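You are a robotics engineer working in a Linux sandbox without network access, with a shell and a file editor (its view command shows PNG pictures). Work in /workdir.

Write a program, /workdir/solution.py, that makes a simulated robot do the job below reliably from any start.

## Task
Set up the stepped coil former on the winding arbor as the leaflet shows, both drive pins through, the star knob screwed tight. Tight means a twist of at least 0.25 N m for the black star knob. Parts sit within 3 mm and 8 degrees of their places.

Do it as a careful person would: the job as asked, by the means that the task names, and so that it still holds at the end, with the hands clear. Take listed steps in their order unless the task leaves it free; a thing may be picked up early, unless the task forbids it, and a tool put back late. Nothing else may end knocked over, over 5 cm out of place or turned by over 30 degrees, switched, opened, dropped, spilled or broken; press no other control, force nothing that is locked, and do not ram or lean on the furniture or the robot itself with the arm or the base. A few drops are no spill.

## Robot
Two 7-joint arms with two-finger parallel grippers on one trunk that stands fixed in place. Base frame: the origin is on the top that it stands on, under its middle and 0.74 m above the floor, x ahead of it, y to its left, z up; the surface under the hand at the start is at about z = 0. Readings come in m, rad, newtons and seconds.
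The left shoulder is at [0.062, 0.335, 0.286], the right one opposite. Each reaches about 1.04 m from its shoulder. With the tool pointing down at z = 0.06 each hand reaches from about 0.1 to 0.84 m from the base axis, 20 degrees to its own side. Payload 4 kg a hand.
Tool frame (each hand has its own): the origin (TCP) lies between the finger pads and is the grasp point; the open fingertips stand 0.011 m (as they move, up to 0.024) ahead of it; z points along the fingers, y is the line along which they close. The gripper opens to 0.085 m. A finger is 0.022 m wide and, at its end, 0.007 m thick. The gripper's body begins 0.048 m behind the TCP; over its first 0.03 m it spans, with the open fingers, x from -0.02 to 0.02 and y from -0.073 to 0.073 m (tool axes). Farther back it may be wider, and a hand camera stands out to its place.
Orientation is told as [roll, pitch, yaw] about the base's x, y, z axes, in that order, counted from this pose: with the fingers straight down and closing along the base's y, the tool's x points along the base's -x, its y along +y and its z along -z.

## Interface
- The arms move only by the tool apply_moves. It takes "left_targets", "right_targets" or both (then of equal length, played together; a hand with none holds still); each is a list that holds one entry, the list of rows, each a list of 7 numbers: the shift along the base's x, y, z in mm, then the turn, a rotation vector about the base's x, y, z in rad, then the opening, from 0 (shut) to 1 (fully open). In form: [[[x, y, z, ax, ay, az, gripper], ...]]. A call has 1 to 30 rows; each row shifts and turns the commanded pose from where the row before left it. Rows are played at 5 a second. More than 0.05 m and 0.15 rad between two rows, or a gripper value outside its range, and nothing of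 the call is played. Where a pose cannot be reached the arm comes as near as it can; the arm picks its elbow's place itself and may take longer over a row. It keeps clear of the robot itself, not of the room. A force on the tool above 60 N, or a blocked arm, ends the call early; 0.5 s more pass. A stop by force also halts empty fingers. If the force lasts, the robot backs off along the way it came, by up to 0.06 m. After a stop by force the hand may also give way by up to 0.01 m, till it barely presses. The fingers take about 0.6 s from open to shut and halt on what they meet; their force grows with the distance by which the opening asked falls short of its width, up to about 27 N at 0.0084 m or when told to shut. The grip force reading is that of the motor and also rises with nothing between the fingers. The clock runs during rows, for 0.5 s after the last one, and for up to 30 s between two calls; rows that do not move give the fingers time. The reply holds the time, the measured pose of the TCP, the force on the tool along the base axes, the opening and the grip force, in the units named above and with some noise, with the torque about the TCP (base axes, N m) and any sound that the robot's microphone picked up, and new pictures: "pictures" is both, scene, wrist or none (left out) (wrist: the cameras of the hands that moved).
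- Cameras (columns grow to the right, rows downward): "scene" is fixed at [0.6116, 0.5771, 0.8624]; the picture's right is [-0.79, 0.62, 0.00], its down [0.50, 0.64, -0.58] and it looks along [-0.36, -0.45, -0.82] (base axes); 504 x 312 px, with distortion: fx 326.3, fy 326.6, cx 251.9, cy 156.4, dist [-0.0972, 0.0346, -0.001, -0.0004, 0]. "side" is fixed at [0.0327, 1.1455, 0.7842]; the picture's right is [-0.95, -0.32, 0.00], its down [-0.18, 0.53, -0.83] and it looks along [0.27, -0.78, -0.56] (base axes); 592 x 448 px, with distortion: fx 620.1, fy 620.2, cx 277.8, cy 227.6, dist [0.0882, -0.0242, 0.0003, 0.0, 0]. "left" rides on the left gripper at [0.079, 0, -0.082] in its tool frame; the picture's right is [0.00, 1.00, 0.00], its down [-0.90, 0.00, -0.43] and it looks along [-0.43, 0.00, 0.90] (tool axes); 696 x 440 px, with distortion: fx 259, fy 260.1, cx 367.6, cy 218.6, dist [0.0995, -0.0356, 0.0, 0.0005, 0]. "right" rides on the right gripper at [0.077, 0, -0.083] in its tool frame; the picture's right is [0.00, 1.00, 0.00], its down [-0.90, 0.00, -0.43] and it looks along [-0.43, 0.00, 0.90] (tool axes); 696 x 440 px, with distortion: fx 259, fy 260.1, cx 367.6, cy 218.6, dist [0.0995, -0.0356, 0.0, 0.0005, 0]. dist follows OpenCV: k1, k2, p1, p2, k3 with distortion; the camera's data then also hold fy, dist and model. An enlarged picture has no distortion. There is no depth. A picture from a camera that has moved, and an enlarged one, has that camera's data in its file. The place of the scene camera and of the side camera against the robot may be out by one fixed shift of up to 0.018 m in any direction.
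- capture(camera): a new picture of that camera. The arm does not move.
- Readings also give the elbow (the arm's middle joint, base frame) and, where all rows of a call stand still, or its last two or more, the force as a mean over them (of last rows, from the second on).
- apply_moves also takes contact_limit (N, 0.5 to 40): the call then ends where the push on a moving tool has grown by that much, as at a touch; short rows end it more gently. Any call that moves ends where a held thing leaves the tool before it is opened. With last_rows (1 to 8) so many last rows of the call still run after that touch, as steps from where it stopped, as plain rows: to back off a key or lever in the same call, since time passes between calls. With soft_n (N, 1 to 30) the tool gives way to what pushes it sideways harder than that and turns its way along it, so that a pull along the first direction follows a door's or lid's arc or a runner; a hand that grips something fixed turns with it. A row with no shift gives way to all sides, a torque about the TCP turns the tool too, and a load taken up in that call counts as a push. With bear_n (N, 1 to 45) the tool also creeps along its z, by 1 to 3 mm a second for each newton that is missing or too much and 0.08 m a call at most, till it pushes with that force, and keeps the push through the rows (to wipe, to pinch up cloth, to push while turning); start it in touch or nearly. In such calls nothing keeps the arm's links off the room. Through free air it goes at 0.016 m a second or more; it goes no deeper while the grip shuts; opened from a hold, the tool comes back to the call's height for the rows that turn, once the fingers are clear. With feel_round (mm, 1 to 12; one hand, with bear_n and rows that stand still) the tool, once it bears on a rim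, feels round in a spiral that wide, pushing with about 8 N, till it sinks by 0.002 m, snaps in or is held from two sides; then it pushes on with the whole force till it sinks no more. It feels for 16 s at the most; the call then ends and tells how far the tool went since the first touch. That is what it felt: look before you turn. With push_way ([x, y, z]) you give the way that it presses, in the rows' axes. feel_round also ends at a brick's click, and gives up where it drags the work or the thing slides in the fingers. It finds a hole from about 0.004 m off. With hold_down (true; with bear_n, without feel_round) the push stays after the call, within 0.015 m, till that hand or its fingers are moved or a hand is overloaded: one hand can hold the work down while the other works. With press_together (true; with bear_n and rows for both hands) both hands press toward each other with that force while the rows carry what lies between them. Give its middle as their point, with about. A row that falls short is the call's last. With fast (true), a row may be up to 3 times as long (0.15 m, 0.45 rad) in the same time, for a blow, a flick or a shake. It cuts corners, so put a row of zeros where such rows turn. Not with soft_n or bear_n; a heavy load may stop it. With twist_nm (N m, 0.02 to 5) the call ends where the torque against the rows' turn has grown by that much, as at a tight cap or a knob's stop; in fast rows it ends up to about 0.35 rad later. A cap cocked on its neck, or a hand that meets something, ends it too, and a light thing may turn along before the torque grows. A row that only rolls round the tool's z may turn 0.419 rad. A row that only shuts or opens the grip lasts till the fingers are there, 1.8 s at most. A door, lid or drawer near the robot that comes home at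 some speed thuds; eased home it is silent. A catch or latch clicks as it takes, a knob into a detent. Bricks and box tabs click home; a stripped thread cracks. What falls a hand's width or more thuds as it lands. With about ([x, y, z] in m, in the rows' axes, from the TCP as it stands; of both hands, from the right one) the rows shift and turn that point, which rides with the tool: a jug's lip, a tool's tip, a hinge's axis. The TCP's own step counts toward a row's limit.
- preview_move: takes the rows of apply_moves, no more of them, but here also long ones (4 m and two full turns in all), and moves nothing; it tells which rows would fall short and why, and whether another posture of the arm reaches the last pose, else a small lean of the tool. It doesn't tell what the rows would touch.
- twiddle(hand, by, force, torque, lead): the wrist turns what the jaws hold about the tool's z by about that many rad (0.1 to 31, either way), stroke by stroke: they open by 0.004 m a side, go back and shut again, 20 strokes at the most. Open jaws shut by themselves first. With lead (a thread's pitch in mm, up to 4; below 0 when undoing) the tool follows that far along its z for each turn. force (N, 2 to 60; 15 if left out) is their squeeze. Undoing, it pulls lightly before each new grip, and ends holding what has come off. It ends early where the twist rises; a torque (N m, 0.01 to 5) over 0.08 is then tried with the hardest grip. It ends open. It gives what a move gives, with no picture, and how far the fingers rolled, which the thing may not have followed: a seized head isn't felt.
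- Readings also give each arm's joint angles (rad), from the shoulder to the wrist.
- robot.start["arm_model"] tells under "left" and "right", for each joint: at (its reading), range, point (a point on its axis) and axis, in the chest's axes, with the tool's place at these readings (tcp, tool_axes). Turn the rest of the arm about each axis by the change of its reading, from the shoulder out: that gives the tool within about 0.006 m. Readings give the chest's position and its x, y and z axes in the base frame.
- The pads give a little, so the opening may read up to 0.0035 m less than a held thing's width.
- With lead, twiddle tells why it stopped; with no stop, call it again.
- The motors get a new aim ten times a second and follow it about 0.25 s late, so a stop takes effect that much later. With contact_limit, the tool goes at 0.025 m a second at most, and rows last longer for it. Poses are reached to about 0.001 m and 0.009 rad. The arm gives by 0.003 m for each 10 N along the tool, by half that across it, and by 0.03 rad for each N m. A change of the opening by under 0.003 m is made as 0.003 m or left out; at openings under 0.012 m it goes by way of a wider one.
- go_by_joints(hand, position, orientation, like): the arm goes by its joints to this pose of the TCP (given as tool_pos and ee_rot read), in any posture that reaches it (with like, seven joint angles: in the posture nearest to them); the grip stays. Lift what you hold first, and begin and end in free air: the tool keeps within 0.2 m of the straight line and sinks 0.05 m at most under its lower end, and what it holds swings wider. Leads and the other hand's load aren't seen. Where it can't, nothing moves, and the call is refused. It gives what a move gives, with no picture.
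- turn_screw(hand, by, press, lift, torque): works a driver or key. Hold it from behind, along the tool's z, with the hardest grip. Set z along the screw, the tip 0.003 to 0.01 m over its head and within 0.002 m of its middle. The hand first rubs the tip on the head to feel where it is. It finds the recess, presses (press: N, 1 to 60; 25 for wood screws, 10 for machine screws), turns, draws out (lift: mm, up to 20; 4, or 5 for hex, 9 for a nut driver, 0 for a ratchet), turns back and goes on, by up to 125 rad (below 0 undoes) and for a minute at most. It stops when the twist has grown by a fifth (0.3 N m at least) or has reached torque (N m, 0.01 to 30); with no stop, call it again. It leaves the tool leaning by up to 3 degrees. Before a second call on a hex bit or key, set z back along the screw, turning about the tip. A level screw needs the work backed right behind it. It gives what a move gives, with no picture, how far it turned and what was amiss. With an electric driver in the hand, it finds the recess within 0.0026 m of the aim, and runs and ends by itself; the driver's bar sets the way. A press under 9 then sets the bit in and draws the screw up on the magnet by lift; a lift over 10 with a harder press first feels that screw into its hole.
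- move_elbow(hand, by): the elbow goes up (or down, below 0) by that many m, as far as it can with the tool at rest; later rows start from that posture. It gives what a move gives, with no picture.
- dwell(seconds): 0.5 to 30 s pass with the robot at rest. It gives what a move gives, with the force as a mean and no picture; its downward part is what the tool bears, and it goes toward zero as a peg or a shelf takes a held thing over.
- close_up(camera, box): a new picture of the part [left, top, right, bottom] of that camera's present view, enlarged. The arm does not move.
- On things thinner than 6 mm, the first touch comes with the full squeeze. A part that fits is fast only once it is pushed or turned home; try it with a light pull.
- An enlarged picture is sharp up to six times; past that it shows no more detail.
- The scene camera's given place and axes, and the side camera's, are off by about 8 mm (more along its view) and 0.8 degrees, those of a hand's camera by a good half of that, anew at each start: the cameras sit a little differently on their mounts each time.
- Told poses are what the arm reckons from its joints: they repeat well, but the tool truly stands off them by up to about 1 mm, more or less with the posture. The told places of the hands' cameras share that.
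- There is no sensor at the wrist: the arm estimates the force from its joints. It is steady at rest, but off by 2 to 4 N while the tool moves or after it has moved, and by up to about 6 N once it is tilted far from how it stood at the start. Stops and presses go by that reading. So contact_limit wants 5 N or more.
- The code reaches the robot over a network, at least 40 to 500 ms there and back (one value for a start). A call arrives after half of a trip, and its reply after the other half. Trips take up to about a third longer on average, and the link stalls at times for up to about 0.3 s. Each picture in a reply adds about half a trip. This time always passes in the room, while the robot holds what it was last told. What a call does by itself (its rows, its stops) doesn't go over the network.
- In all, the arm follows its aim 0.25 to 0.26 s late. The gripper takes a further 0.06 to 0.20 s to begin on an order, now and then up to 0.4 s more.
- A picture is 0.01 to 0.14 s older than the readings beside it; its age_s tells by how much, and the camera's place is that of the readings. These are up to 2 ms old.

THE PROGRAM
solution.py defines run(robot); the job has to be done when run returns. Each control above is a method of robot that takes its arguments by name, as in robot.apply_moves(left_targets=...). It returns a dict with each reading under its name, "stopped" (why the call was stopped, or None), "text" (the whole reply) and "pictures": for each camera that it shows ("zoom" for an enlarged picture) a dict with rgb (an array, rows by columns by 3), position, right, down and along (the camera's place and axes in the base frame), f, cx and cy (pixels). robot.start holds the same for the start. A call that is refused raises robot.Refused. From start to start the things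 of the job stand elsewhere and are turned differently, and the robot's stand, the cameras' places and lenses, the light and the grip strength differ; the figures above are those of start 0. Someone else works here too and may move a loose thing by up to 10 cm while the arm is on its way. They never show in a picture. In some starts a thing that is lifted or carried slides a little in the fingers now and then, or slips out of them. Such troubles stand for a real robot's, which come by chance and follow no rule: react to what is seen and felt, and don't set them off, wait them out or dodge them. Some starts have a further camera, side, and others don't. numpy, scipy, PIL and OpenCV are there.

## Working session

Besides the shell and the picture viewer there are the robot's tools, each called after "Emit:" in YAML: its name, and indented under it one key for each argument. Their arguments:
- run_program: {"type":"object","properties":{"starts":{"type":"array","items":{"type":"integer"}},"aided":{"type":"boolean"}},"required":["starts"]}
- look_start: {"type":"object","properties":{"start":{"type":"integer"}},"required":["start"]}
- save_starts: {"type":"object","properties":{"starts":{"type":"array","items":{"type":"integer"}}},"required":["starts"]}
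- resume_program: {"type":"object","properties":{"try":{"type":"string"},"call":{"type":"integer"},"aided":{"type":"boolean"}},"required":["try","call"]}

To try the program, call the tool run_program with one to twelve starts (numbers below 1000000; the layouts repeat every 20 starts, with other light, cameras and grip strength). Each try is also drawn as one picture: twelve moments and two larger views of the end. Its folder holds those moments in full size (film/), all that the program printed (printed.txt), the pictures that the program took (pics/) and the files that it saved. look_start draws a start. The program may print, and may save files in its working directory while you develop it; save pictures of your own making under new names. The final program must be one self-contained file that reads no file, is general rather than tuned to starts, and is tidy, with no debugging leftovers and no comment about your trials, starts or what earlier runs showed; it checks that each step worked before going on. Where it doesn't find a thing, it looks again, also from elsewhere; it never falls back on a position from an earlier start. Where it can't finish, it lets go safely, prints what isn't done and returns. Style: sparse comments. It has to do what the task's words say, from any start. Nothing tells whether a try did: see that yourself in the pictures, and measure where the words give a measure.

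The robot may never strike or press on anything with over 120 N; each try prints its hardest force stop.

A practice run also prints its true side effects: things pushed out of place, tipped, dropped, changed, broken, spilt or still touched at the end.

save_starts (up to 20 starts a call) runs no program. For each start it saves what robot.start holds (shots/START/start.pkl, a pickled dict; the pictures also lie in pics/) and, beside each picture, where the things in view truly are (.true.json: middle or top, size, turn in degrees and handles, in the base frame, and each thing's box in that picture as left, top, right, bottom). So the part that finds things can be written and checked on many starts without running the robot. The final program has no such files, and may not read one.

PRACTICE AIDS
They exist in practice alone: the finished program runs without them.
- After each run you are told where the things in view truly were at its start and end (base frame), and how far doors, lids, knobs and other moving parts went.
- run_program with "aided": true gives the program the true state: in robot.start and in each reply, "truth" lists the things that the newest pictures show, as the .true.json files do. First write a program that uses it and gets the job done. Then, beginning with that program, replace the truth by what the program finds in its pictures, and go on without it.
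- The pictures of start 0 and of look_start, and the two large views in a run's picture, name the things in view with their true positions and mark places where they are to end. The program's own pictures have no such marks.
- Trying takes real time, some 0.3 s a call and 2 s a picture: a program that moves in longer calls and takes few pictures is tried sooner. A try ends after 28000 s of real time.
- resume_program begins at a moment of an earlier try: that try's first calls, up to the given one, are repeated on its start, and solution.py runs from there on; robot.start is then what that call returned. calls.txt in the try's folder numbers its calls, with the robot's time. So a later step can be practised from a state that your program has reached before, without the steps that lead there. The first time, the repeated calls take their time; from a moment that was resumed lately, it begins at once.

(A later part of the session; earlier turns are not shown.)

View /workdir/v/m0.png

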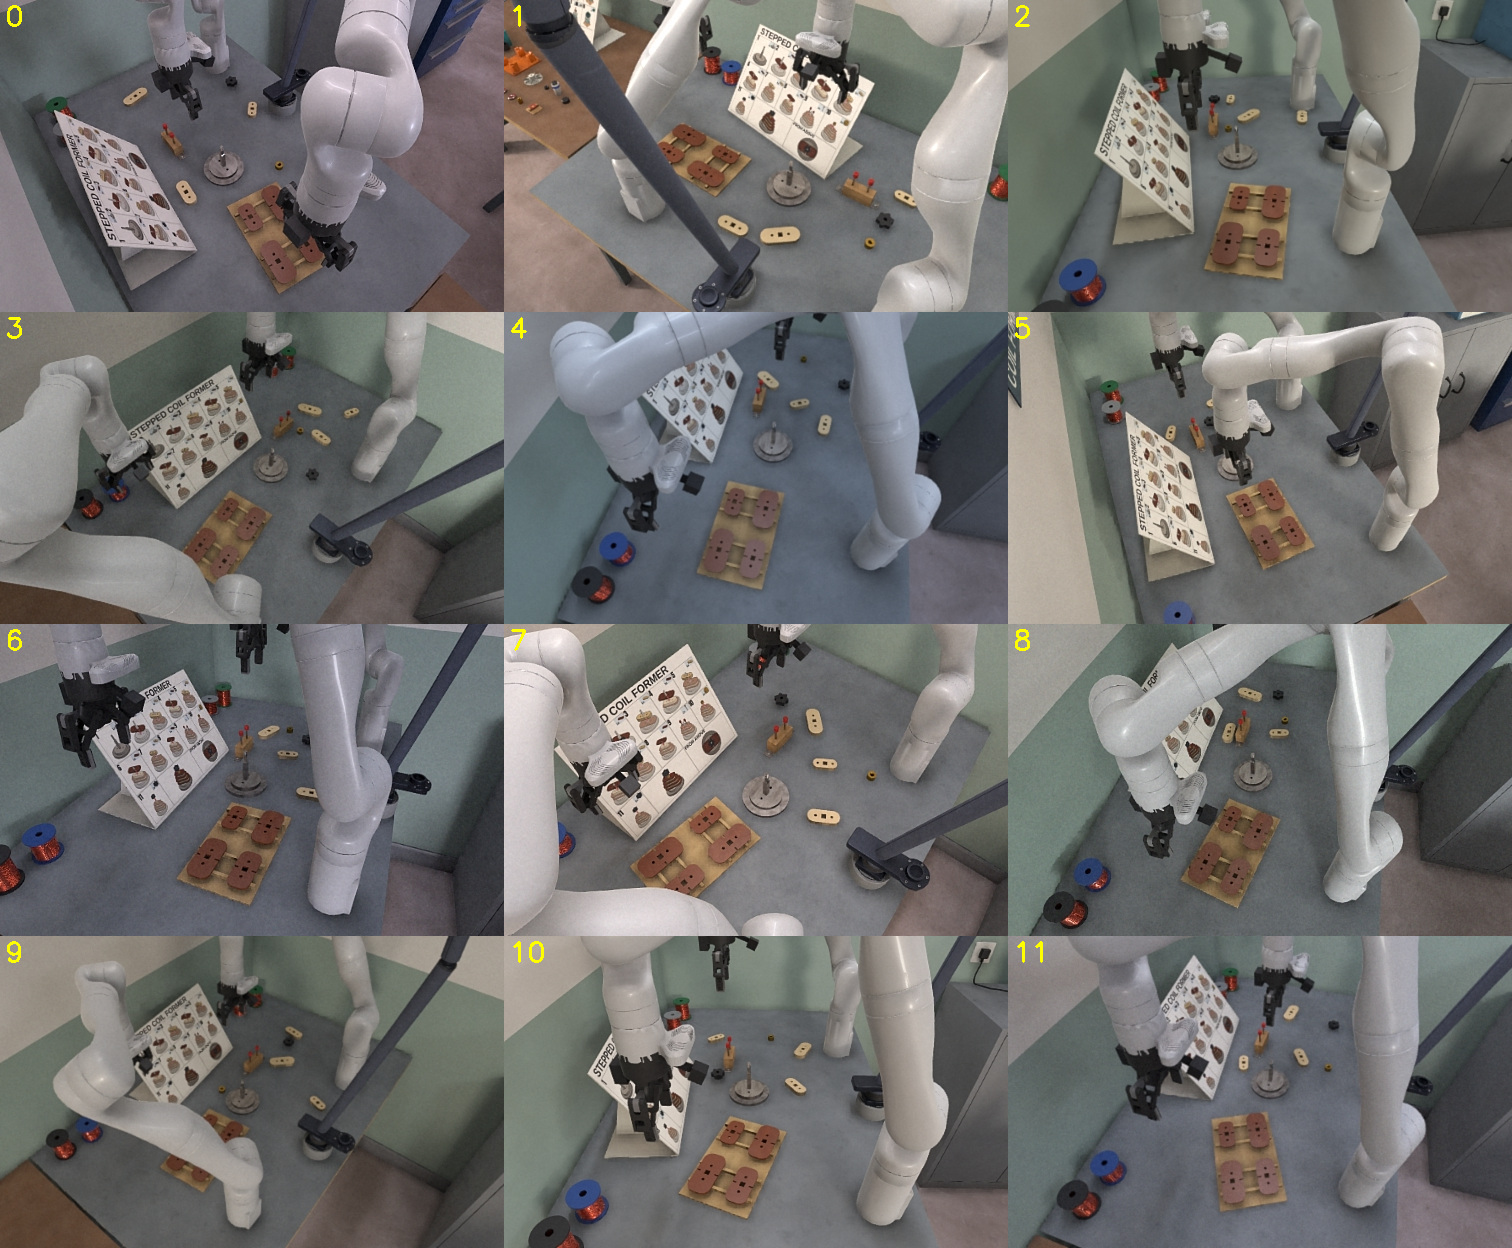

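View /workdir/v/m1.png

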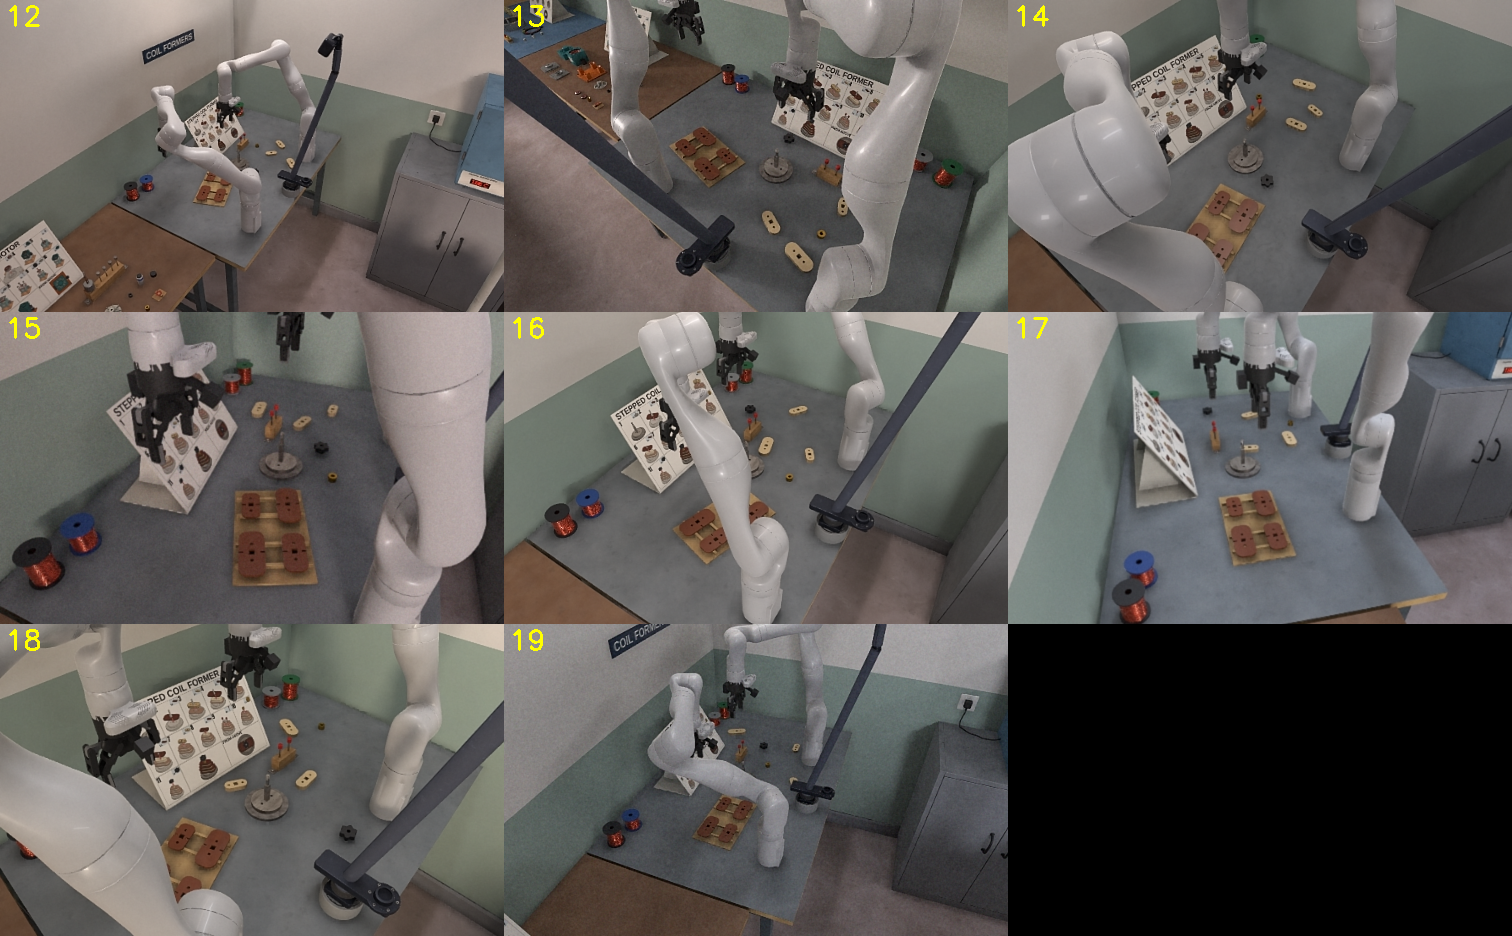

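```bash
cd /workdir; cat > tbl2.py <<'E'
import json,glob,pickle,sys,numpy as np
def things(s):
    th={}
    for f in glob.glob(f'shots/{s}/pics/*.true.json'):
        for t in json.load(open(f))['things']:
            th[(t['name'],tuple(t['centre']))]=t
    return [th[k] for k in sorted(th)]
if __name__=='__main__':
  import matplotlib; 
E
python3 -c "import matplotlib; print(matplotlib.__version__)"; python3 - <<'E'
import json,glob
def things(s):
    th={}
    for f in glob.glob(f'/workdir/shots/{s}/pics/*.true.json'):
        for t in json.load(open(f))['things']:
            th[(t['name'],tuple(t['centre']))]=t
    return [th[k] for k in sorted(th)]
for s in range(20):
    o={}
    for t in things(s):
        n=t['name']
        k={'black star knob':'kn','brass collar':'co','coil former leaflet':'lf','large former block':'LB','medium former block':'MB','small former block':'SB','ribbed plywood board':'bd','winding arbor':'ar'}.get(n)
        if k: o[k]=f"{int(t['centre'][0]*1000):4d},{int(t['centre'][1]*1000):4d},{int(t['yaw']):4d}"
    print(f'{s:2d}',' | '.join(k+' '+o.get(k,'?') for k in ['ar','lf','bd','LB','MB','SB','co','kn']))
import collections
print(collections.Counter((t['name'],tuple(t['size'])) for s in range(20) for t in things(s)))
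E
```

```text
 0 ar  320,  90, -90 | lf  608,  44, -95 | bd  327, 354, -98 | LB  396,-366,  13 | MB  459,  95,  86 | SB   98, -48,  48 | co  180, 192, 162 | kn   74,-204, 130
 1 ar  320,  40, -90 | lf  544, 153,-103 | bd  272, 329, -92 | LB  173, -20, 128 | MB  131,  97,  94 | SB  461,-254, -94 | co  275,-221,-103 | kn  355,-229, 113
 2 ar  320, -10, -90 | lf  554,  84, -83 | bd  291, 268,-103 | LB  273,-250,-137 | MB   78,-223,  79 | SB  340,-386,  84 | co  349,-169,  96 | kn  405,-384,  62
 3 ar  320,-110, -90 | lf  537,  12, -91 | bd  259, 181, -81 | LB  383,-444,  19 | MB  263,-349,  -6 | SB  243,-550,-113 | co  344,-321, 111 | kn  187,-179, 163
 4 ar  370,  40, -90 | lf  638, -65, -90 | bd  395, 338, -92 | LB  442,-251, 138 | MB  217, -77, -94 | SB  312,-156,  26 | co  329,-400, -44 | kn  166,-280,  94
 5 ar  370,-110, -90 | lf  626, -20, -97 | bd  356, 130, -89 | LB  336,-227,-158 | MB  319,-444,  13 | SB  533,-351,  63 | co  610,-340, 115 | kn  381,-341, -81
 6 ar  370,  40, -90 | lf  597,  91, -90 | bd  287, 274, -90 | LB  417,-289,-110 | MB  178,  22,-174 | SB  303,-157,-167 | co  350,-335, -11 | kn  264,-274, -19
 7 ar  320, -10, -90 | lf  601,  85, -88 | bd  360, 222, -98 | LB  360,-309, 132 | MB  164, -49,  30 | SB  249,-194,-148 | co  125,-240, 166 | kn  489,-319,-101
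 8 ar  370,  40, -90 | lf  649, -23, -89 | bd  364, 295,-101 | LB  477,-339, -14 | MB  498,-121,  93 | SB  324,-158,  14 | co  316,-227,  -4 | kn  367,-352,-140
 9 ar  320, -10, -90 | lf  605,   2, -84 | bd  294, 221, -84 | LB  318,-267,  44 | MB  378,-448, 170 | SB   93,-161, -18 | co  413,  -4,-166 | kn  358,-376, 152
10 ar  370, -60, -90 | lf  651,   5, -84 | bd  383, 213,-109 | LB  185,-316,-116 | MB  224, -92, 125 | SB  520,-386,-144 | co  305,-402,-145 | kn  479,-137, -46
11 ar  370,  40, -90 | lf  649, -38, -83 | bd  364, 317, -64 | LB  386,-357, -97 | MB  296,-108, 121 | SB  482, -21, -73 | co  195, -85,  54 | kn  207,-319,-137
12 ar  370, -60, -90 | lf  617,-168, -87 | bd  370, 180, -71 | LB  102,-221, -44 | MB  252,-368, -37 | SB  256,-255,-140 | co  373,-284, -56 | kn  247, -36, -29
13 ar  370,  40, -90 | lf  669,  -4, -90 | bd  270, 303,-100 | LB  137,-204,-106 | MB  180, -73,  62 | SB  368,-232,-159 | co  239,-222,  14 | kn  524,  84, 106
14 ar  370,-110, -90 | lf  641,-119, -98 | bd  276, 149, -83 | LB  396,-562,  14 | MB  306,-348,-175 | SB  282,-454, 165 | co  509,-387, 171 | kn  253, -73,-168
15 ar  370, -60, -90 | lf  642,   4, -83 | bd  315, 184, -68 | LB  546,-356, -83 | MB  373,-314,-106 | SB  292,-443, -91 | co  220, -53,  53 | kn  278,-176,  54
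16 ar  370,-110, -90 | lf  640, -63, -92 | bd  299, 136,-106 | LB  364,-241, -74 | MB  363,-517,  58 | SB  201,-279, 121 | co  211,-135, 127 | kn  538,-412, -32
17 ar  370,  40, -90 | lf  651, -28, -85 | bd  384, 330, -88 | LB  161,-113, -88 | MB  275,-339,-159 | SB  326, -70,  -6 | co  123,-235,-149 | kn  458,-398, -29
18 ar  320,-110, -90 | lf  595,-117, -93 | bd  329, 188, -70 | LB  503,-443, 153 | MB  295,-265,  93 | SB  435,-103,  59 | co  422,-532,-163 | kn   87,-167, -12
19 ar  320, -60, -90 | lf  606, -82, -88 | bd  293, 209, -93 | LB  508,-438,-152 | MB   86,-115, -63 | SB  156,-401, -88 | co  249,-211, 127 | kn  319,-350,-138
Counter({('large cheek plate', (0.116, 0.056, 0.005)): 40, ('red-headed drive pin', (0.014, 0.014, 0.084)): 40, ('black star knob', (0.044, 0.044, 0.024)): 20, ('brass collar', (0.024, 0.024, 0.016)): 20, ('coil former leaflet', (0.42, 0.193, 0.265)): 20, ('large former block', (0.1, 0.042, 0.014)): 20, ('medium cheek plate', (0.1, 0.05, 0.005)): 20, ('medium former block', (0.084, 0.036, 0.014)): 20, ('ribbed plywood board', (0.28, 0.17, 0.016)): 20, ('small cheek plate', (0.084, 0.044, 0.005)): 20, ('small former block', (0.068, 0.03, 0.014)): 20, ('winding arbor', (0.124, 0.124, 0.115)): 20, ('small blue-ended wire reel', (0.072, 0.072, 0.062)): 19, ('small black-ended wire reel', (0.072, 0.072, 0.08)): 16, ('small grey-ended wire reel', (0.072, 0.072, 0.062)): 2})Traceback (most recent call last):
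  File "<string>", line 1, in <module>
    import matplotlib; print(matplotlib.__version__)
    ^^^^^^^^^^^^^^^^^
ModuleNotFoundError: No module named 'matplotlib'
```

```bash
cd /workdir; cat > solution.py <<'E'
import numpy as np, cv2, pickle
from scipy.spatial.transform import Rotation as Rot
R0=np.diag([-1.,1,-1])
class B:
    def __init__(s,robot):
        s.r=robot; s.last=robot.start
        s.p={h:np.array(s.last[h+'_tool_pos']) for h in('left','right')}
        s.R={h:Rot.from_euler('xyz',s.last[h+'_ee_rot']) for h in('left','right')}
        s.g={'left':1,'right':1}
    def go(s,h,p,rpy=(0,0,0),g=None):
        p=np.array(p,float); R=Rot.from_euler('xyz',rpy)
        d=p-s.p[h]; rv=(R*s.R[h].inv()).as_rotvec()
        n=int(max(1,np.ceil(np.linalg.norm(d)/.04),np.ceil(np.linalg.norm(rv)/.14)))
        if g is not None: s.g[h]=g
        rows=[[*map(float,d/n*1000),*map(float,rv/n),s.g[h]] for _ in range(n)]+[[0]*6+[s.g[h]]]*2
        for i in range(0,len(rows),30):
            s.last=s.r.apply_moves(**{h+'_targets':[rows[i:i+30]]},pictures='none')
        s.p[h]=p; s.R[h]=R
        print(s.last['text'])
def save(n,pic):
    cv2.imwrite(n+'.png',pic['rgb'][:,:,::-1]); pickle.dump(pic,open(n+'.pkl','wb'))
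def run(robot):
    b=B(robot)
    print(robot.start.get('truth'))
    b.go('right',(0.40,0.044,0.27),(0,-0.35,0))
    r=robot.capture(camera='right'); print(r['text'], r.keys()); save('a_leaf',r['pictures']['right'])
    r=robot.close_up(camera='right',box=[150,0,550,300]); print(r['text']); save('a_leafz',r['pictures']['zoom']); print({k:v for k,v in r['pictures']['zoom'].items() if k!='rgb'})
    b.go('right',(0.40,0.044,0.33),(0,-0.7,0))
    r=robot.capture(camera='right'); save('b_leaf',r['pictures']['right'])
    r=robot.close_up(camera='right',box=[150,0,550,300]); save('b_leafz',r['pictures']['zoom'])
    r=robot.close_up(camera='side',box=[100,60,280,270]); save('c_leafz',r['pictures']['zoom'])
    b.go('right',(0.33,0.09,0.17),(0,0,0))
    r=robot.capture(camera='right'); save('d_arb',r['pictures']['right'])
    r=robot.close_up(camera='right',box=[270,60,470,260]); save('d_arbz',r['pictures']['zoom'])
    r=robot.close_up(camera='side',box=[270,180,350,260]); save('e_arbz',r['pictures']['zoom'])
    r=robot.close_up(camera='side',box=[270,140,330,210]); save('e_pinz',r['pictures']['zoom'])
    r=robot.close_up(camera='side',box=[180,255,340,390]); save('e_boardz',r['pictures']['zoom'])
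E
```

```text
(no output)
```

Emit:
run_program:
  starts: [0]
  aided: true

```text
start 0: the program ran to its end; ended at 7 s after 13 calls; force stops 0; side effects: none; picture: runs/002_start0/film.png
truly, at the start (base frame, m): large cheek plate middle [0.272, 0.289, 0.019], turned -98.0 degrees; large former block middle [0.396, -0.366, 0.007], turned 13.0 degrees; large cheek plate middle [0.382, 0.419, 0.019], turned -98.0 degrees; medium former block middle [0.459, 0.095, 0.007], turned 86.0 degrees; medium cheek plate middle [0.293, 0.432, 0.019], turned -98.0 degrees; small former block middle [0.098, -0.048, 0.007], turned 48.0 degrees; small cheek plate middle [0.361, 0.276, 0.019], turned -98.0 degrees; red-headed drive pin middle [0.401, -0.063, 0.046], turned -90.0 degrees; red-headed drive pin middle [0.4, -0.107, 0.046], turned -90.0 degrees; brass collar middle [0.18, 0.192, 0.008], turned 162.0 degrees; black star knob middle [0.074, -0.204, 0.012], turned 130.0 degrees; winding arbor middle [0.32, 0.09, 0.058], turned -90.0 degrees; coil former leaflet middle [0.608, 0.044, 0.133], turned -95.0 degrees; ribbed plywood board middle [0.327, 0.354, 0.008], turned -98.0 degrees; small blue-ended wire reel middle [0.645, 0.52, 0.031], turned -90.0 degrees; small black-ended wire reel middle [0.66, 0.62, 0.04], turned -90.0 degrees
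truly, at the end (base frame, m): large cheek plate middle [0.272, 0.289, 0.019], turned -98.0 degrees; large former block middle [0.396, -0.366, 0.007], turned 13.0 degrees; large cheek plate middle [0.382, 0.419, 0.019], turned -98.0 degrees; medium former block middle [0.459, 0.095, 0.007], turned 86.0 degrees; medium cheek plate middle [0.293, 0.432, 0.019], turned -98.0 degrees; small former block middle [0.098, -0.048, 0.007], turned 48.0 degrees; small cheek plate middle [0.361, 0.276, 0.019], turned -98.0 degrees; red-headed drive pin middle [0.401, -0.063, 0.046], turned -90.0 degrees; red-headed drive pin middle [0.4, -0.107, 0.046], turned -90.0 degrees; brass collar middle [0.18, 0.192, 0.008], turned 162.0 degrees; winding arbor middle [0.32, 0.09, 0.058], turned -90.0 degrees; coil former leaflet middle [0.608, 0.044, 0.133], turned -95.0 degrees; ribbed plywood board middle [0.327, 0.354, 0.008], turned -98.0 degrees; small blue-ended wire reel middle [0.645, 0.52, 0.031], turned -90.0 degrees; small black-ended wire reel middle [0.66, 0.62, 0.04], turned -90.0 degrees
ht_ee_rot: [0.002, -0.347, -0.002]
right_force: [-0.2, 1.1, -0.9]
right_mean force: [-0.06, 0.77, -1.01]
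right_wrist_torque: [-0.06, 0.01, -0.03]
right_grip_width: 0.0852
right_grip_force: 0.0
right_joint angles: [1.045, 0.361, 0.054, 1.595, 0.319, 1.014, 1.998]
right_elbow: [0.139, -0.204, 0.6791]
right joints allow a turn about the tool's z of: [6.283, -1.222]
chest position: [-0.0001, 0.0, 0.2857]
chest axes: [[1.0, 0.0, 0.0], [0.0, 1.0, 0.0], [0.0, 0.0, 1.0]]
taken dict_keys(['stopped', 'text', 'taken', 'truth', 'pictures'])
1.53 times; it has an f, cx and cy of its own
{'position': array([0.2989, 0.0438, 0.3226]), 'right': array([-3.0e-04,  1.0e+00,  2.9e-03]), 'down': array([ 0.7019, -0.0019,  0.7123]), 'along': array([ 0.7123,  0.0023, -0.7019]), 'f': 396.5, 'cx': 372.6, 'cy': 317.5, 'age_s': 0.051}
t: 3.5
left_tool_pos: [0.401, 0.482, 0.3312]
left_ee_rot: [0.0, -0.001, 0.0]
left_force: [0.1, 0.0, 0.1]
left_mean force: [0.07, 0.02, 0.03]
left_wrist_torque: [0.01, 0.01, 0.03]
left_grip_width: 0.0852
left_grip_force: 0.0
left_joint angles: [0.319, 0.192, 0.909, 1.634, -0.154, 1.389, -2.532]
left_elbow: [0.143, 0.3109, 0.6977]
right_tool_pos: [0.4001, 0.0443, 0.3302]
right_ee_rot: [-0.004, -0.698, 0.002]
right_force: [-1.4, 1.1, -0.6]
right_mean force: [-1.44, 0.94, -0.09]
right_wrist_torque: [0.0, 0.0, -0.1]
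right_grip_width: 0.0852
right_grip_force: 0.1
right_joint angles: [1.304, 0.267, 0.122, 1.71, 0.74, 1.012, 1.597]
right_elbow: [0.0951, -0.224, 0.6909]
right joints allow a turn about the tool's z of: [5.585, -1.571]
chest position: [-0.0001, 0.0, 0.2857]
chest axes: [[1.0, 0.0, 0.0], [0.0, 1.0, 0.0], [0.0, 0.0, 1.0]]
t: 6.0
left_tool_pos: [0.401, 0.482, 0.3313]
left_ee_rot: [0.0, -0.001, 0.0]
left_force: [-0.1, -0.1, 0.1]
left_mean force: [-0.04, -0.04, 0.1]
left_wrist_torque: [0.04, -0.02, 0.03]
left_grip_width: 0.0852
left_grip_force: 0.0
left_joint angles: [0.319, 0.192, 0.909, 1.634, -0.154, 1.389, -2.532]
left_elbow: [0.143, 0.3109, 0.6977]
right_tool_pos: [0.3295, 0.0898, 0.1704]
right_ee_rot: [0.003, 0.002, -0.002]
right_force: [-0.7, 0.4, 1.1]
right_mean force: [-0.65, 0.78, 0.91]
right_wrist_torque: [-0.04, 0.02, -0.03]
right_grip_width: 0.0852
right_grip_force: 0.0
right_joint angles: [0.941, 0.576, -0.087, 1.531, 0.052, 1.037, 2.1]
right_elbow: [0.1991, -0.1489, 0.639]
right joints allow a turn about the tool's z of: [6.109, -1.745]
chest position: [-0.0001, 0.0, 0.2857]
chest axes: [[1.0, 0.0, 0.0], [0.0, 1.0, 0.0], [0.0, 0.0, 1.0]]
```

```bash
cd /workdir; ls -R runs/002_start0; cat runs/002_start0/calls.txt | cut -c1-200; ls
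```

```text
runs/002_start0:
a_leaf.pkl
a_leaf.png
a_leafz.pkl
a_leafz.png
b_leaf.pkl
b_leaf.png
b_leafz.pkl
b_leafz.png
c_leafz.pkl
c_leafz.png
calls.txt
d_arb.pkl
d_arb.png
d_arbz.pkl
d_arbz.png
e_arbz.pkl
e_arbz.png
e_boardz.pkl
e_boardz.png
e_pinz.pkl
e_pinz.png
film
film.png
pics
printed.txt
solution.py

runs/002_start0/film:
00_0s.png
01_0s.png
02_0s.png
03_6s.png
04_6s.png
05_6s.png
06_6s.png
07_6s.png
08_6s.png
09_7s.png
10_7s.png
11_7s.png

runs/002_start0/pics:
000_left.json
000_left.png
000_right.json
000_right.png
000_scene.json
000_scene.png
000_side.json
000_side.png
002_right.json
002_right.png
003_zoom.json
003_zoom.png
005_right.json
005_right.png
006_zoom.json
006_zoom.png
007_zoom.json
007_zoom.png
010_right.json
010_right.png
011_zoom.json
011_zoom.png
012_zoom.json
012_zoom.png
013_zoom.json
013_zoom.png
014_zoom.json
014_zoom.png
1 1.6 s apply_moves
2 1.7 s capture
3 1.9 s close_up
4 3.5 s apply_moves
5 3.6 s capture
6 3.8 s close_up
7 4.0 s close_up
8 6.0 s apply_moves
9 6.1 s capture
10 6.3 s close_up
11 6.4 s close_up
12 6.6 s close_up
13 6.8 s close_up
pics
runs
shots
solution.py
start0
tbl.py
tbl.txt
tbl2.py
v
```

View /workdir/runs/002_start0/a_leafz.png

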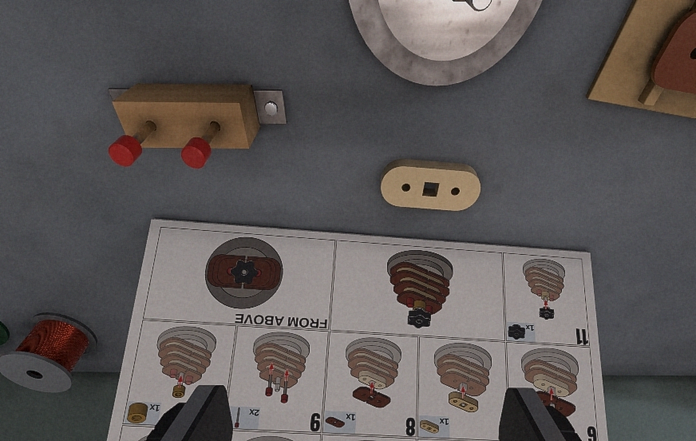

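View /workdir/runs/002_start0/b_leaf.png

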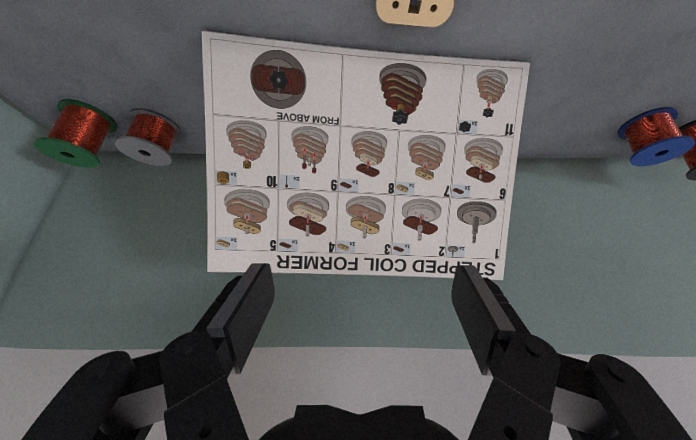

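View /workdir/runs/002_start0/d_arb.png

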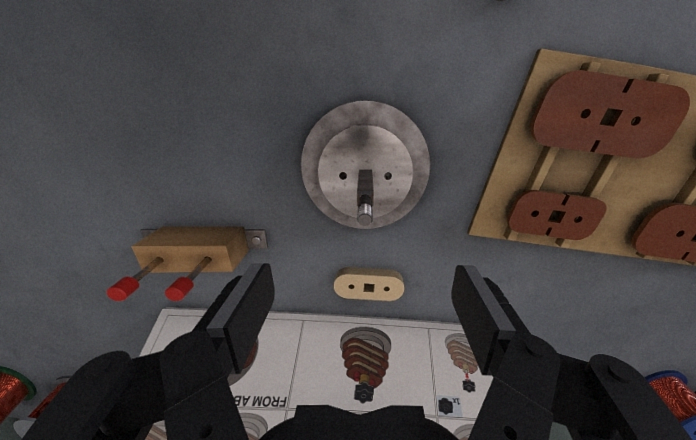

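View /workdir/runs/002_start0/e_arbz.png

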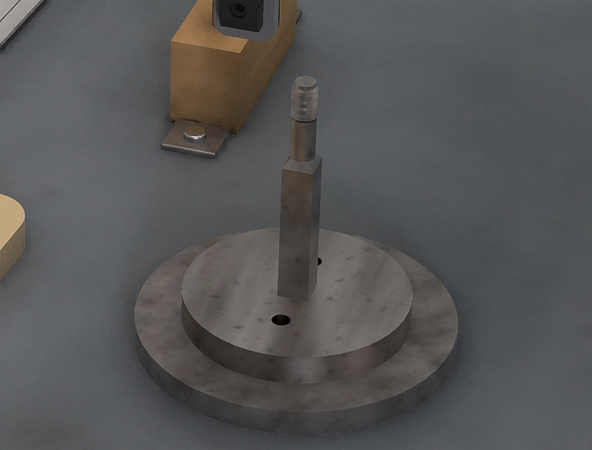

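View /workdir/runs/002_start0/e_boardz.png

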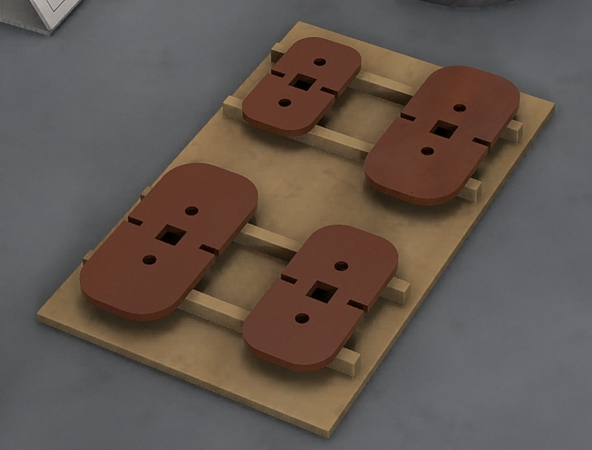

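View /workdir/runs/002_start0/e_pinz.png

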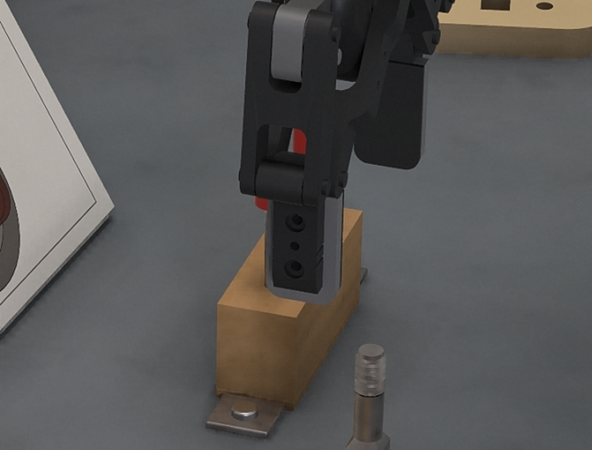

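View /workdir/runs/002_start0/film.png

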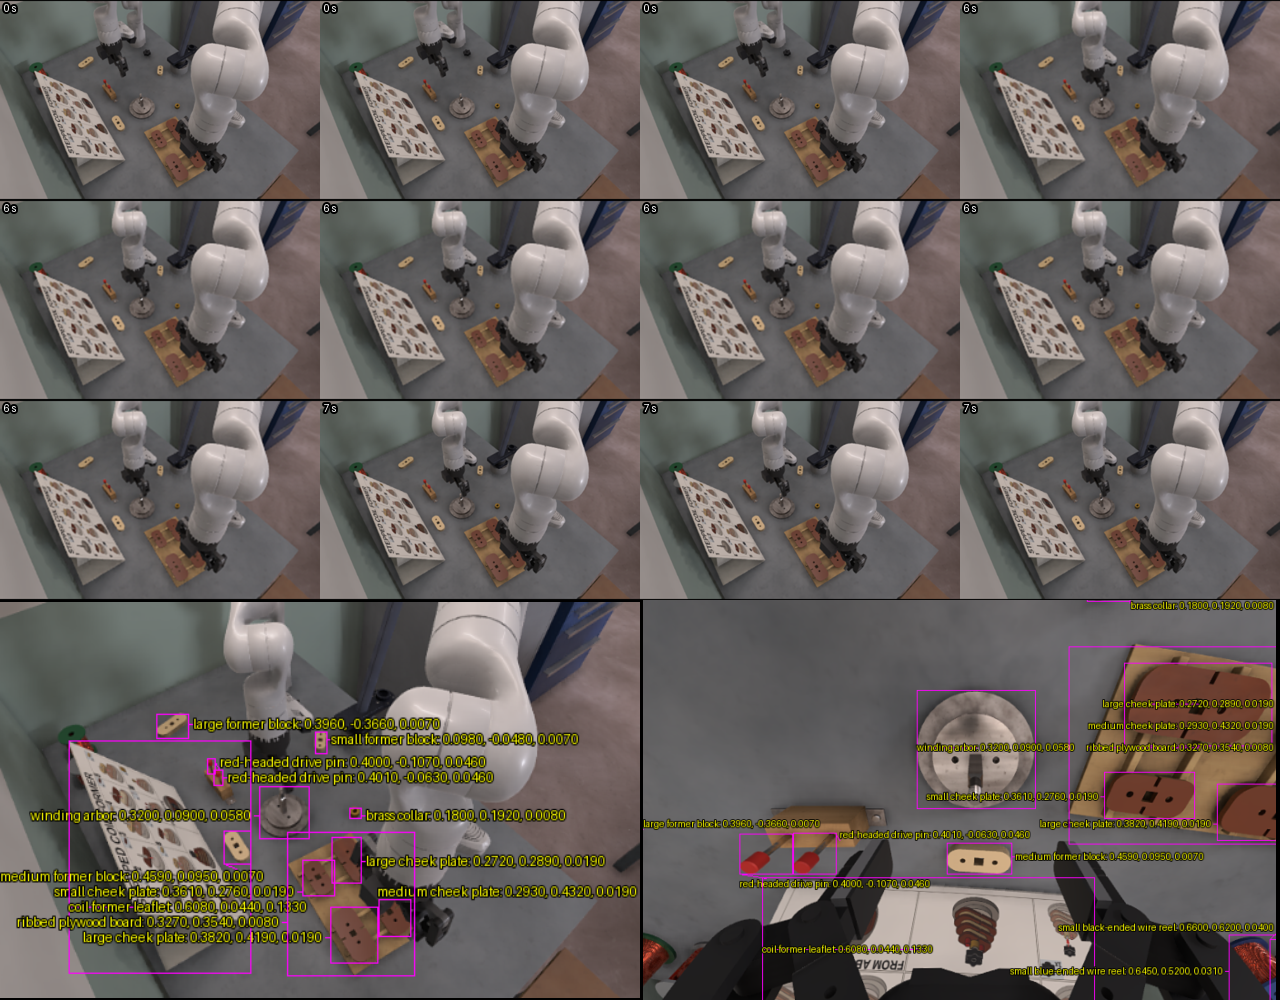

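```bash
cd /workdir; python3 - <<'E'
s=open('solution.py').read()
i=s.index('def run')
open('explib.py','w').write(s[:i])
open('solution.py','w').write(s[:i]+'''
def run(robot):
    b=B(robot)
    b.go('right',(0.40,0.044,0.33),(0,-0.7,0))
    k=0
    for y in (20,140):
      for x in (195,365):
        r=robot.close_up(camera='right',box=[x,y,x+175,y+135]); 
        cv2.imwrite(f'leaf{k}.png',r['pictures']['zoom']['rgb'][::-1,::-1,::-1]); k+=1
    r=robot.close_up(camera='right',box=[240,40,320,115]); cv2.imwrite(f'leaf{k}.png',r['pictures']['zoom']['rgb'][::-1,::-1,::-1]); k+=1
    r=robot.close_up(camera='right',box=[365,55,445,130]); cv2.imwrite(f'leaf{k}.png',r['pictures']['zoom']['rgb'][::-1,::-1,::-1]); k+=1
    b.go('right',(0.33,0.09,0.2),(0,0,0))
    b.go('right',(0.2,0.19,0.09),(0,0,0))
    r=robot.capture(camera='right'); save('collar',r['pictures']['right'])
    r=robot.close_up(camera='right',box=[300,100,440,240]); save('collarz',r['pictures']['zoom'])
    r=robot.close_up(camera='side',box=[340,255,390,300]); save('collars',r['pictures']['zoom'])
    b.go('right',(0.25,0.0,0.2),(0,0,0))
    b.go('right',(0.22,-0.15,0.12),(0,0,0))
    b.go('right',(0.18,-0.18,0.10),(0,0,0))
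    r=robot.capture(camera='right'); save('knob',r['pictures']['right'])
    r=robot.close_up(camera='scene',box=[215,65,265,120]); save('knobs',r['pictures']['zoom'])
''')
E
```

```text
(no output)
```

Emit:
run_program:
  starts: [0]
  aided: true

```text
start 0: the program ran to its end; ended at 13 s after 17 calls; force stops 0; side effects: none; picture: runs/003_start0/film.png
truly, at the start (base frame, m): large cheek plate middle [0.272, 0.289, 0.019], turned -98.0 degrees; large former block middle [0.396, -0.366, 0.007], turned 13.0 degrees; large cheek plate middle [0.382, 0.419, 0.019], turned -98.0 degrees; medium former block middle [0.459, 0.095, 0.007], turned 86.0 degrees; medium cheek plate middle [0.293, 0.432, 0.019], turned -98.0 degrees; small former block middle [0.098, -0.048, 0.007], turned 48.0 degrees; small cheek plate middle [0.361, 0.276, 0.019], turned -98.0 degrees; red-headed drive pin middle [0.401, -0.063, 0.046], turned -90.0 degrees; red-headed drive pin middle [0.4, -0.107, 0.046], turned -90.0 degrees; brass collar middle [0.18, 0.192, 0.008], turned 162.0 degrees; black star knob middle [0.074, -0.204, 0.012], turned 130.0 degrees; winding arbor middle [0.32, 0.09, 0.058], turned -90.0 degrees; coil former leaflet middle [0.608, 0.044, 0.133], turned -95.0 degrees; ribbed plywood board middle [0.327, 0.354, 0.008], turned -98.0 degrees; small blue-ended wire reel middle [0.645, 0.52, 0.031], turned -90.0 degrees; small black-ended wire reel middle [0.66, 0.62, 0.04], turned -90.0 degrees
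truly, at the end (base frame, m): large cheek plate middle [0.272, 0.289, 0.019], turned -98.0 degrees; large former block middle [0.396, -0.366, 0.007], turned 13.0 degrees; large cheek plate middle [0.382, 0.419, 0.019], turned -98.0 degrees; medium former block middle [0.459, 0.095, 0.007], turned 86.0 degrees; medium cheek plate middle [0.293, 0.432, 0.019], turned -98.0 degrees; small former block middle [0.098, -0.048, 0.007], turned 48.0 degrees; small cheek plate middle [0.361, 0.276, 0.019], turned -98.0 degrees; red-headed drive pin middle [0.401, -0.063, 0.046], turned -90.0 degrees; red-headed drive pin middle [0.4, -0.107, 0.046], turned -90.0 degrees; brass collar middle [0.18, 0.192, 0.008], turned 162.0 degrees; black star knob middle [0.074, -0.204, 0.012], turned 130.0 degrees; winding arbor middle [0.32, 0.09, 0.058], turned -90.0 degrees; ribbed plywood board middle [0.327, 0.354, 0.008], turned -98.0 degrees; small blue-ended wire reel middle [0.645, 0.52, 0.031], turned -90.0 degrees; small black-ended wire reel middle [0.66, 0.62, 0.04], turned -90.0 degrees
]
left_force: [0.1, -0.1, 0.2]
left_mean force: [0.01, 0.02, 0.11]
left_wrist_torque: [0.04, 0.0, 0.02]
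left_grip_width: 0.0852
left_grip_force: 0.1
left_joint angles: [0.319, 0.192, 0.909, 1.634, -0.154, 1.389, -2.532]
left_elbow: [0.143, 0.3109, 0.6977]
right_tool_pos: [0.249, -0.0003, 0.2002]
right_ee_rot: [0.0, 0.001, 0.0]
right_force: [0.7, 1.0, -0.5]
right_mean force: [0.54, 0.33, -0.13]
right_wrist_torque: [0.06, 0.35, 0.02]
right_grip_width: 0.0852
right_grip_force: 0.2
right_joint angles: [0.963, 0.298, -0.105, 1.88, 0.035, 0.965, 2.058]
right_elbow: [0.1348, -0.232, 0.688]
right joints allow a turn about the tool's z of: [5.934, -2.269]
chest position: [-0.0001, 0.0, 0.2857]
chest axes: [[1.0, 0.0, 0.0], [0.0, 1.0, 0.0], [0.0, 0.0, 1.0]]
t: 11.7
left_tool_pos: [0.401, 0.482, 0.3313]
left_ee_rot: [0.0, -0.001, 0.0]
left_force: [0.2, 0.1, 0.0]
left_mean force: [0.1, 0.05, 0.08]
left_wrist_torque: [0.02, 0.03, 0.02]
left_grip_width: 0.0852
left_grip_force: 0.1
left_joint angles: [0.319, 0.192, 0.909, 1.634, -0.154, 1.389, -2.532]
left_elbow: [0.143, 0.3109, 0.6977]
right_tool_pos: [0.2189, -0.1507, 0.1201]
right_ee_rot: [0.0, 0.001, 0.0]
right_force: [-0.5, 0.4, -1.3]
right_mean force: [-0.54, 0.06, -1.48]
right_wrist_torque: [0.04, 0.02, -0.05]
right_grip_width: 0.0852
right_grip_force: 0.0
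right_joint angles: [0.756, 0.19, -0.096, 2.412, 0.033, 0.541, 2.262]
right_elbow: [0.121, -0.28, 0.6989]
right joints allow a turn about the tool's z of: [6.283, -2.618]
chest position: [-0.0001, 0.0, 0.2857]
chest axes: [[1.0, 0.0, 0.0], [0.0, 1.0, 0.0], [0.0, 0.0, 1.0]]
t: 13.1
left_tool_pos: [0.401, 0.482, 0.3312]
left_ee_rot: [0.0, -0.001, 0.0]
left_force: [0.2, 0.0, 0.0]
left_wrist_torque: [0.01, 0.03, 0.02]
left_grip_width: 0.0852
left_grip_force: 0.1
left_joint angles: [0.319, 0.192, 0.909, 1.634, -0.154, 1.389, -2.532]
left_elbow: [0.143, 0.3109, 0.6977]
right_tool_pos: [0.1892, -0.1724, 0.1052]
right_ee_rot: [0.0, 0.0, 0.0]
right_force: [0.2, -0.1, -0.7]
right_wrist_torque: [0.1, 0.27, -0.03]
right_grip_width: 0.0852
right_grip_force: 0.0
right_joint angles: [0.637, 0.188, -0.274, 2.529, 0.119, 0.433, 2.128]
right_elbow: [0.1251, -0.2891, 0.7]
right hand out of reach, approached as far as the arm can: row 2 (row 2: joint 4 at its end (1 is at the shoulder); short by 0.014 m and 0.0 rad)
right joints allow a turn about the tool's z of: [5.236, -2.793]
chest position: [-0.0001, 0.0, 0.2857]
chest axes: [[1.0, 0.0, 0.0], [0.0, 1.0, 0.0], [0.0, 0.0, 1.0]]
```

```bash
cd /workdir/runs/003_start0; python3 -c "
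import cv2,numpy as np
I=[cv2.imread(f'leaf{k}.png') for k in range(6)]
print([i.shape for i in I])
cv2.imwrite('../../v/leaf.png',np.vstack([np.hstack([I[3],I[2]]),np.hstack([I[1],I[0]]),np.hstack([I[5],I[4]])]))
I=[cv2.resize(cv2.imread(f'{k}.png'),(696,440)) for k in ['collar','collarz','collars','knob','knobs']]
cv2.imwrite('../../v/a.png',np.vstack([np.hstack(I[:2]),np.hstack(I[2:4]),np.hstack([I[4],I[4]*0])]))
"
```

```text
[(441, 696, 3), (441, 696, 3), (441, 696, 3), (441, 696, 3), (441, 696, 3), (441, 696, 3)]
```

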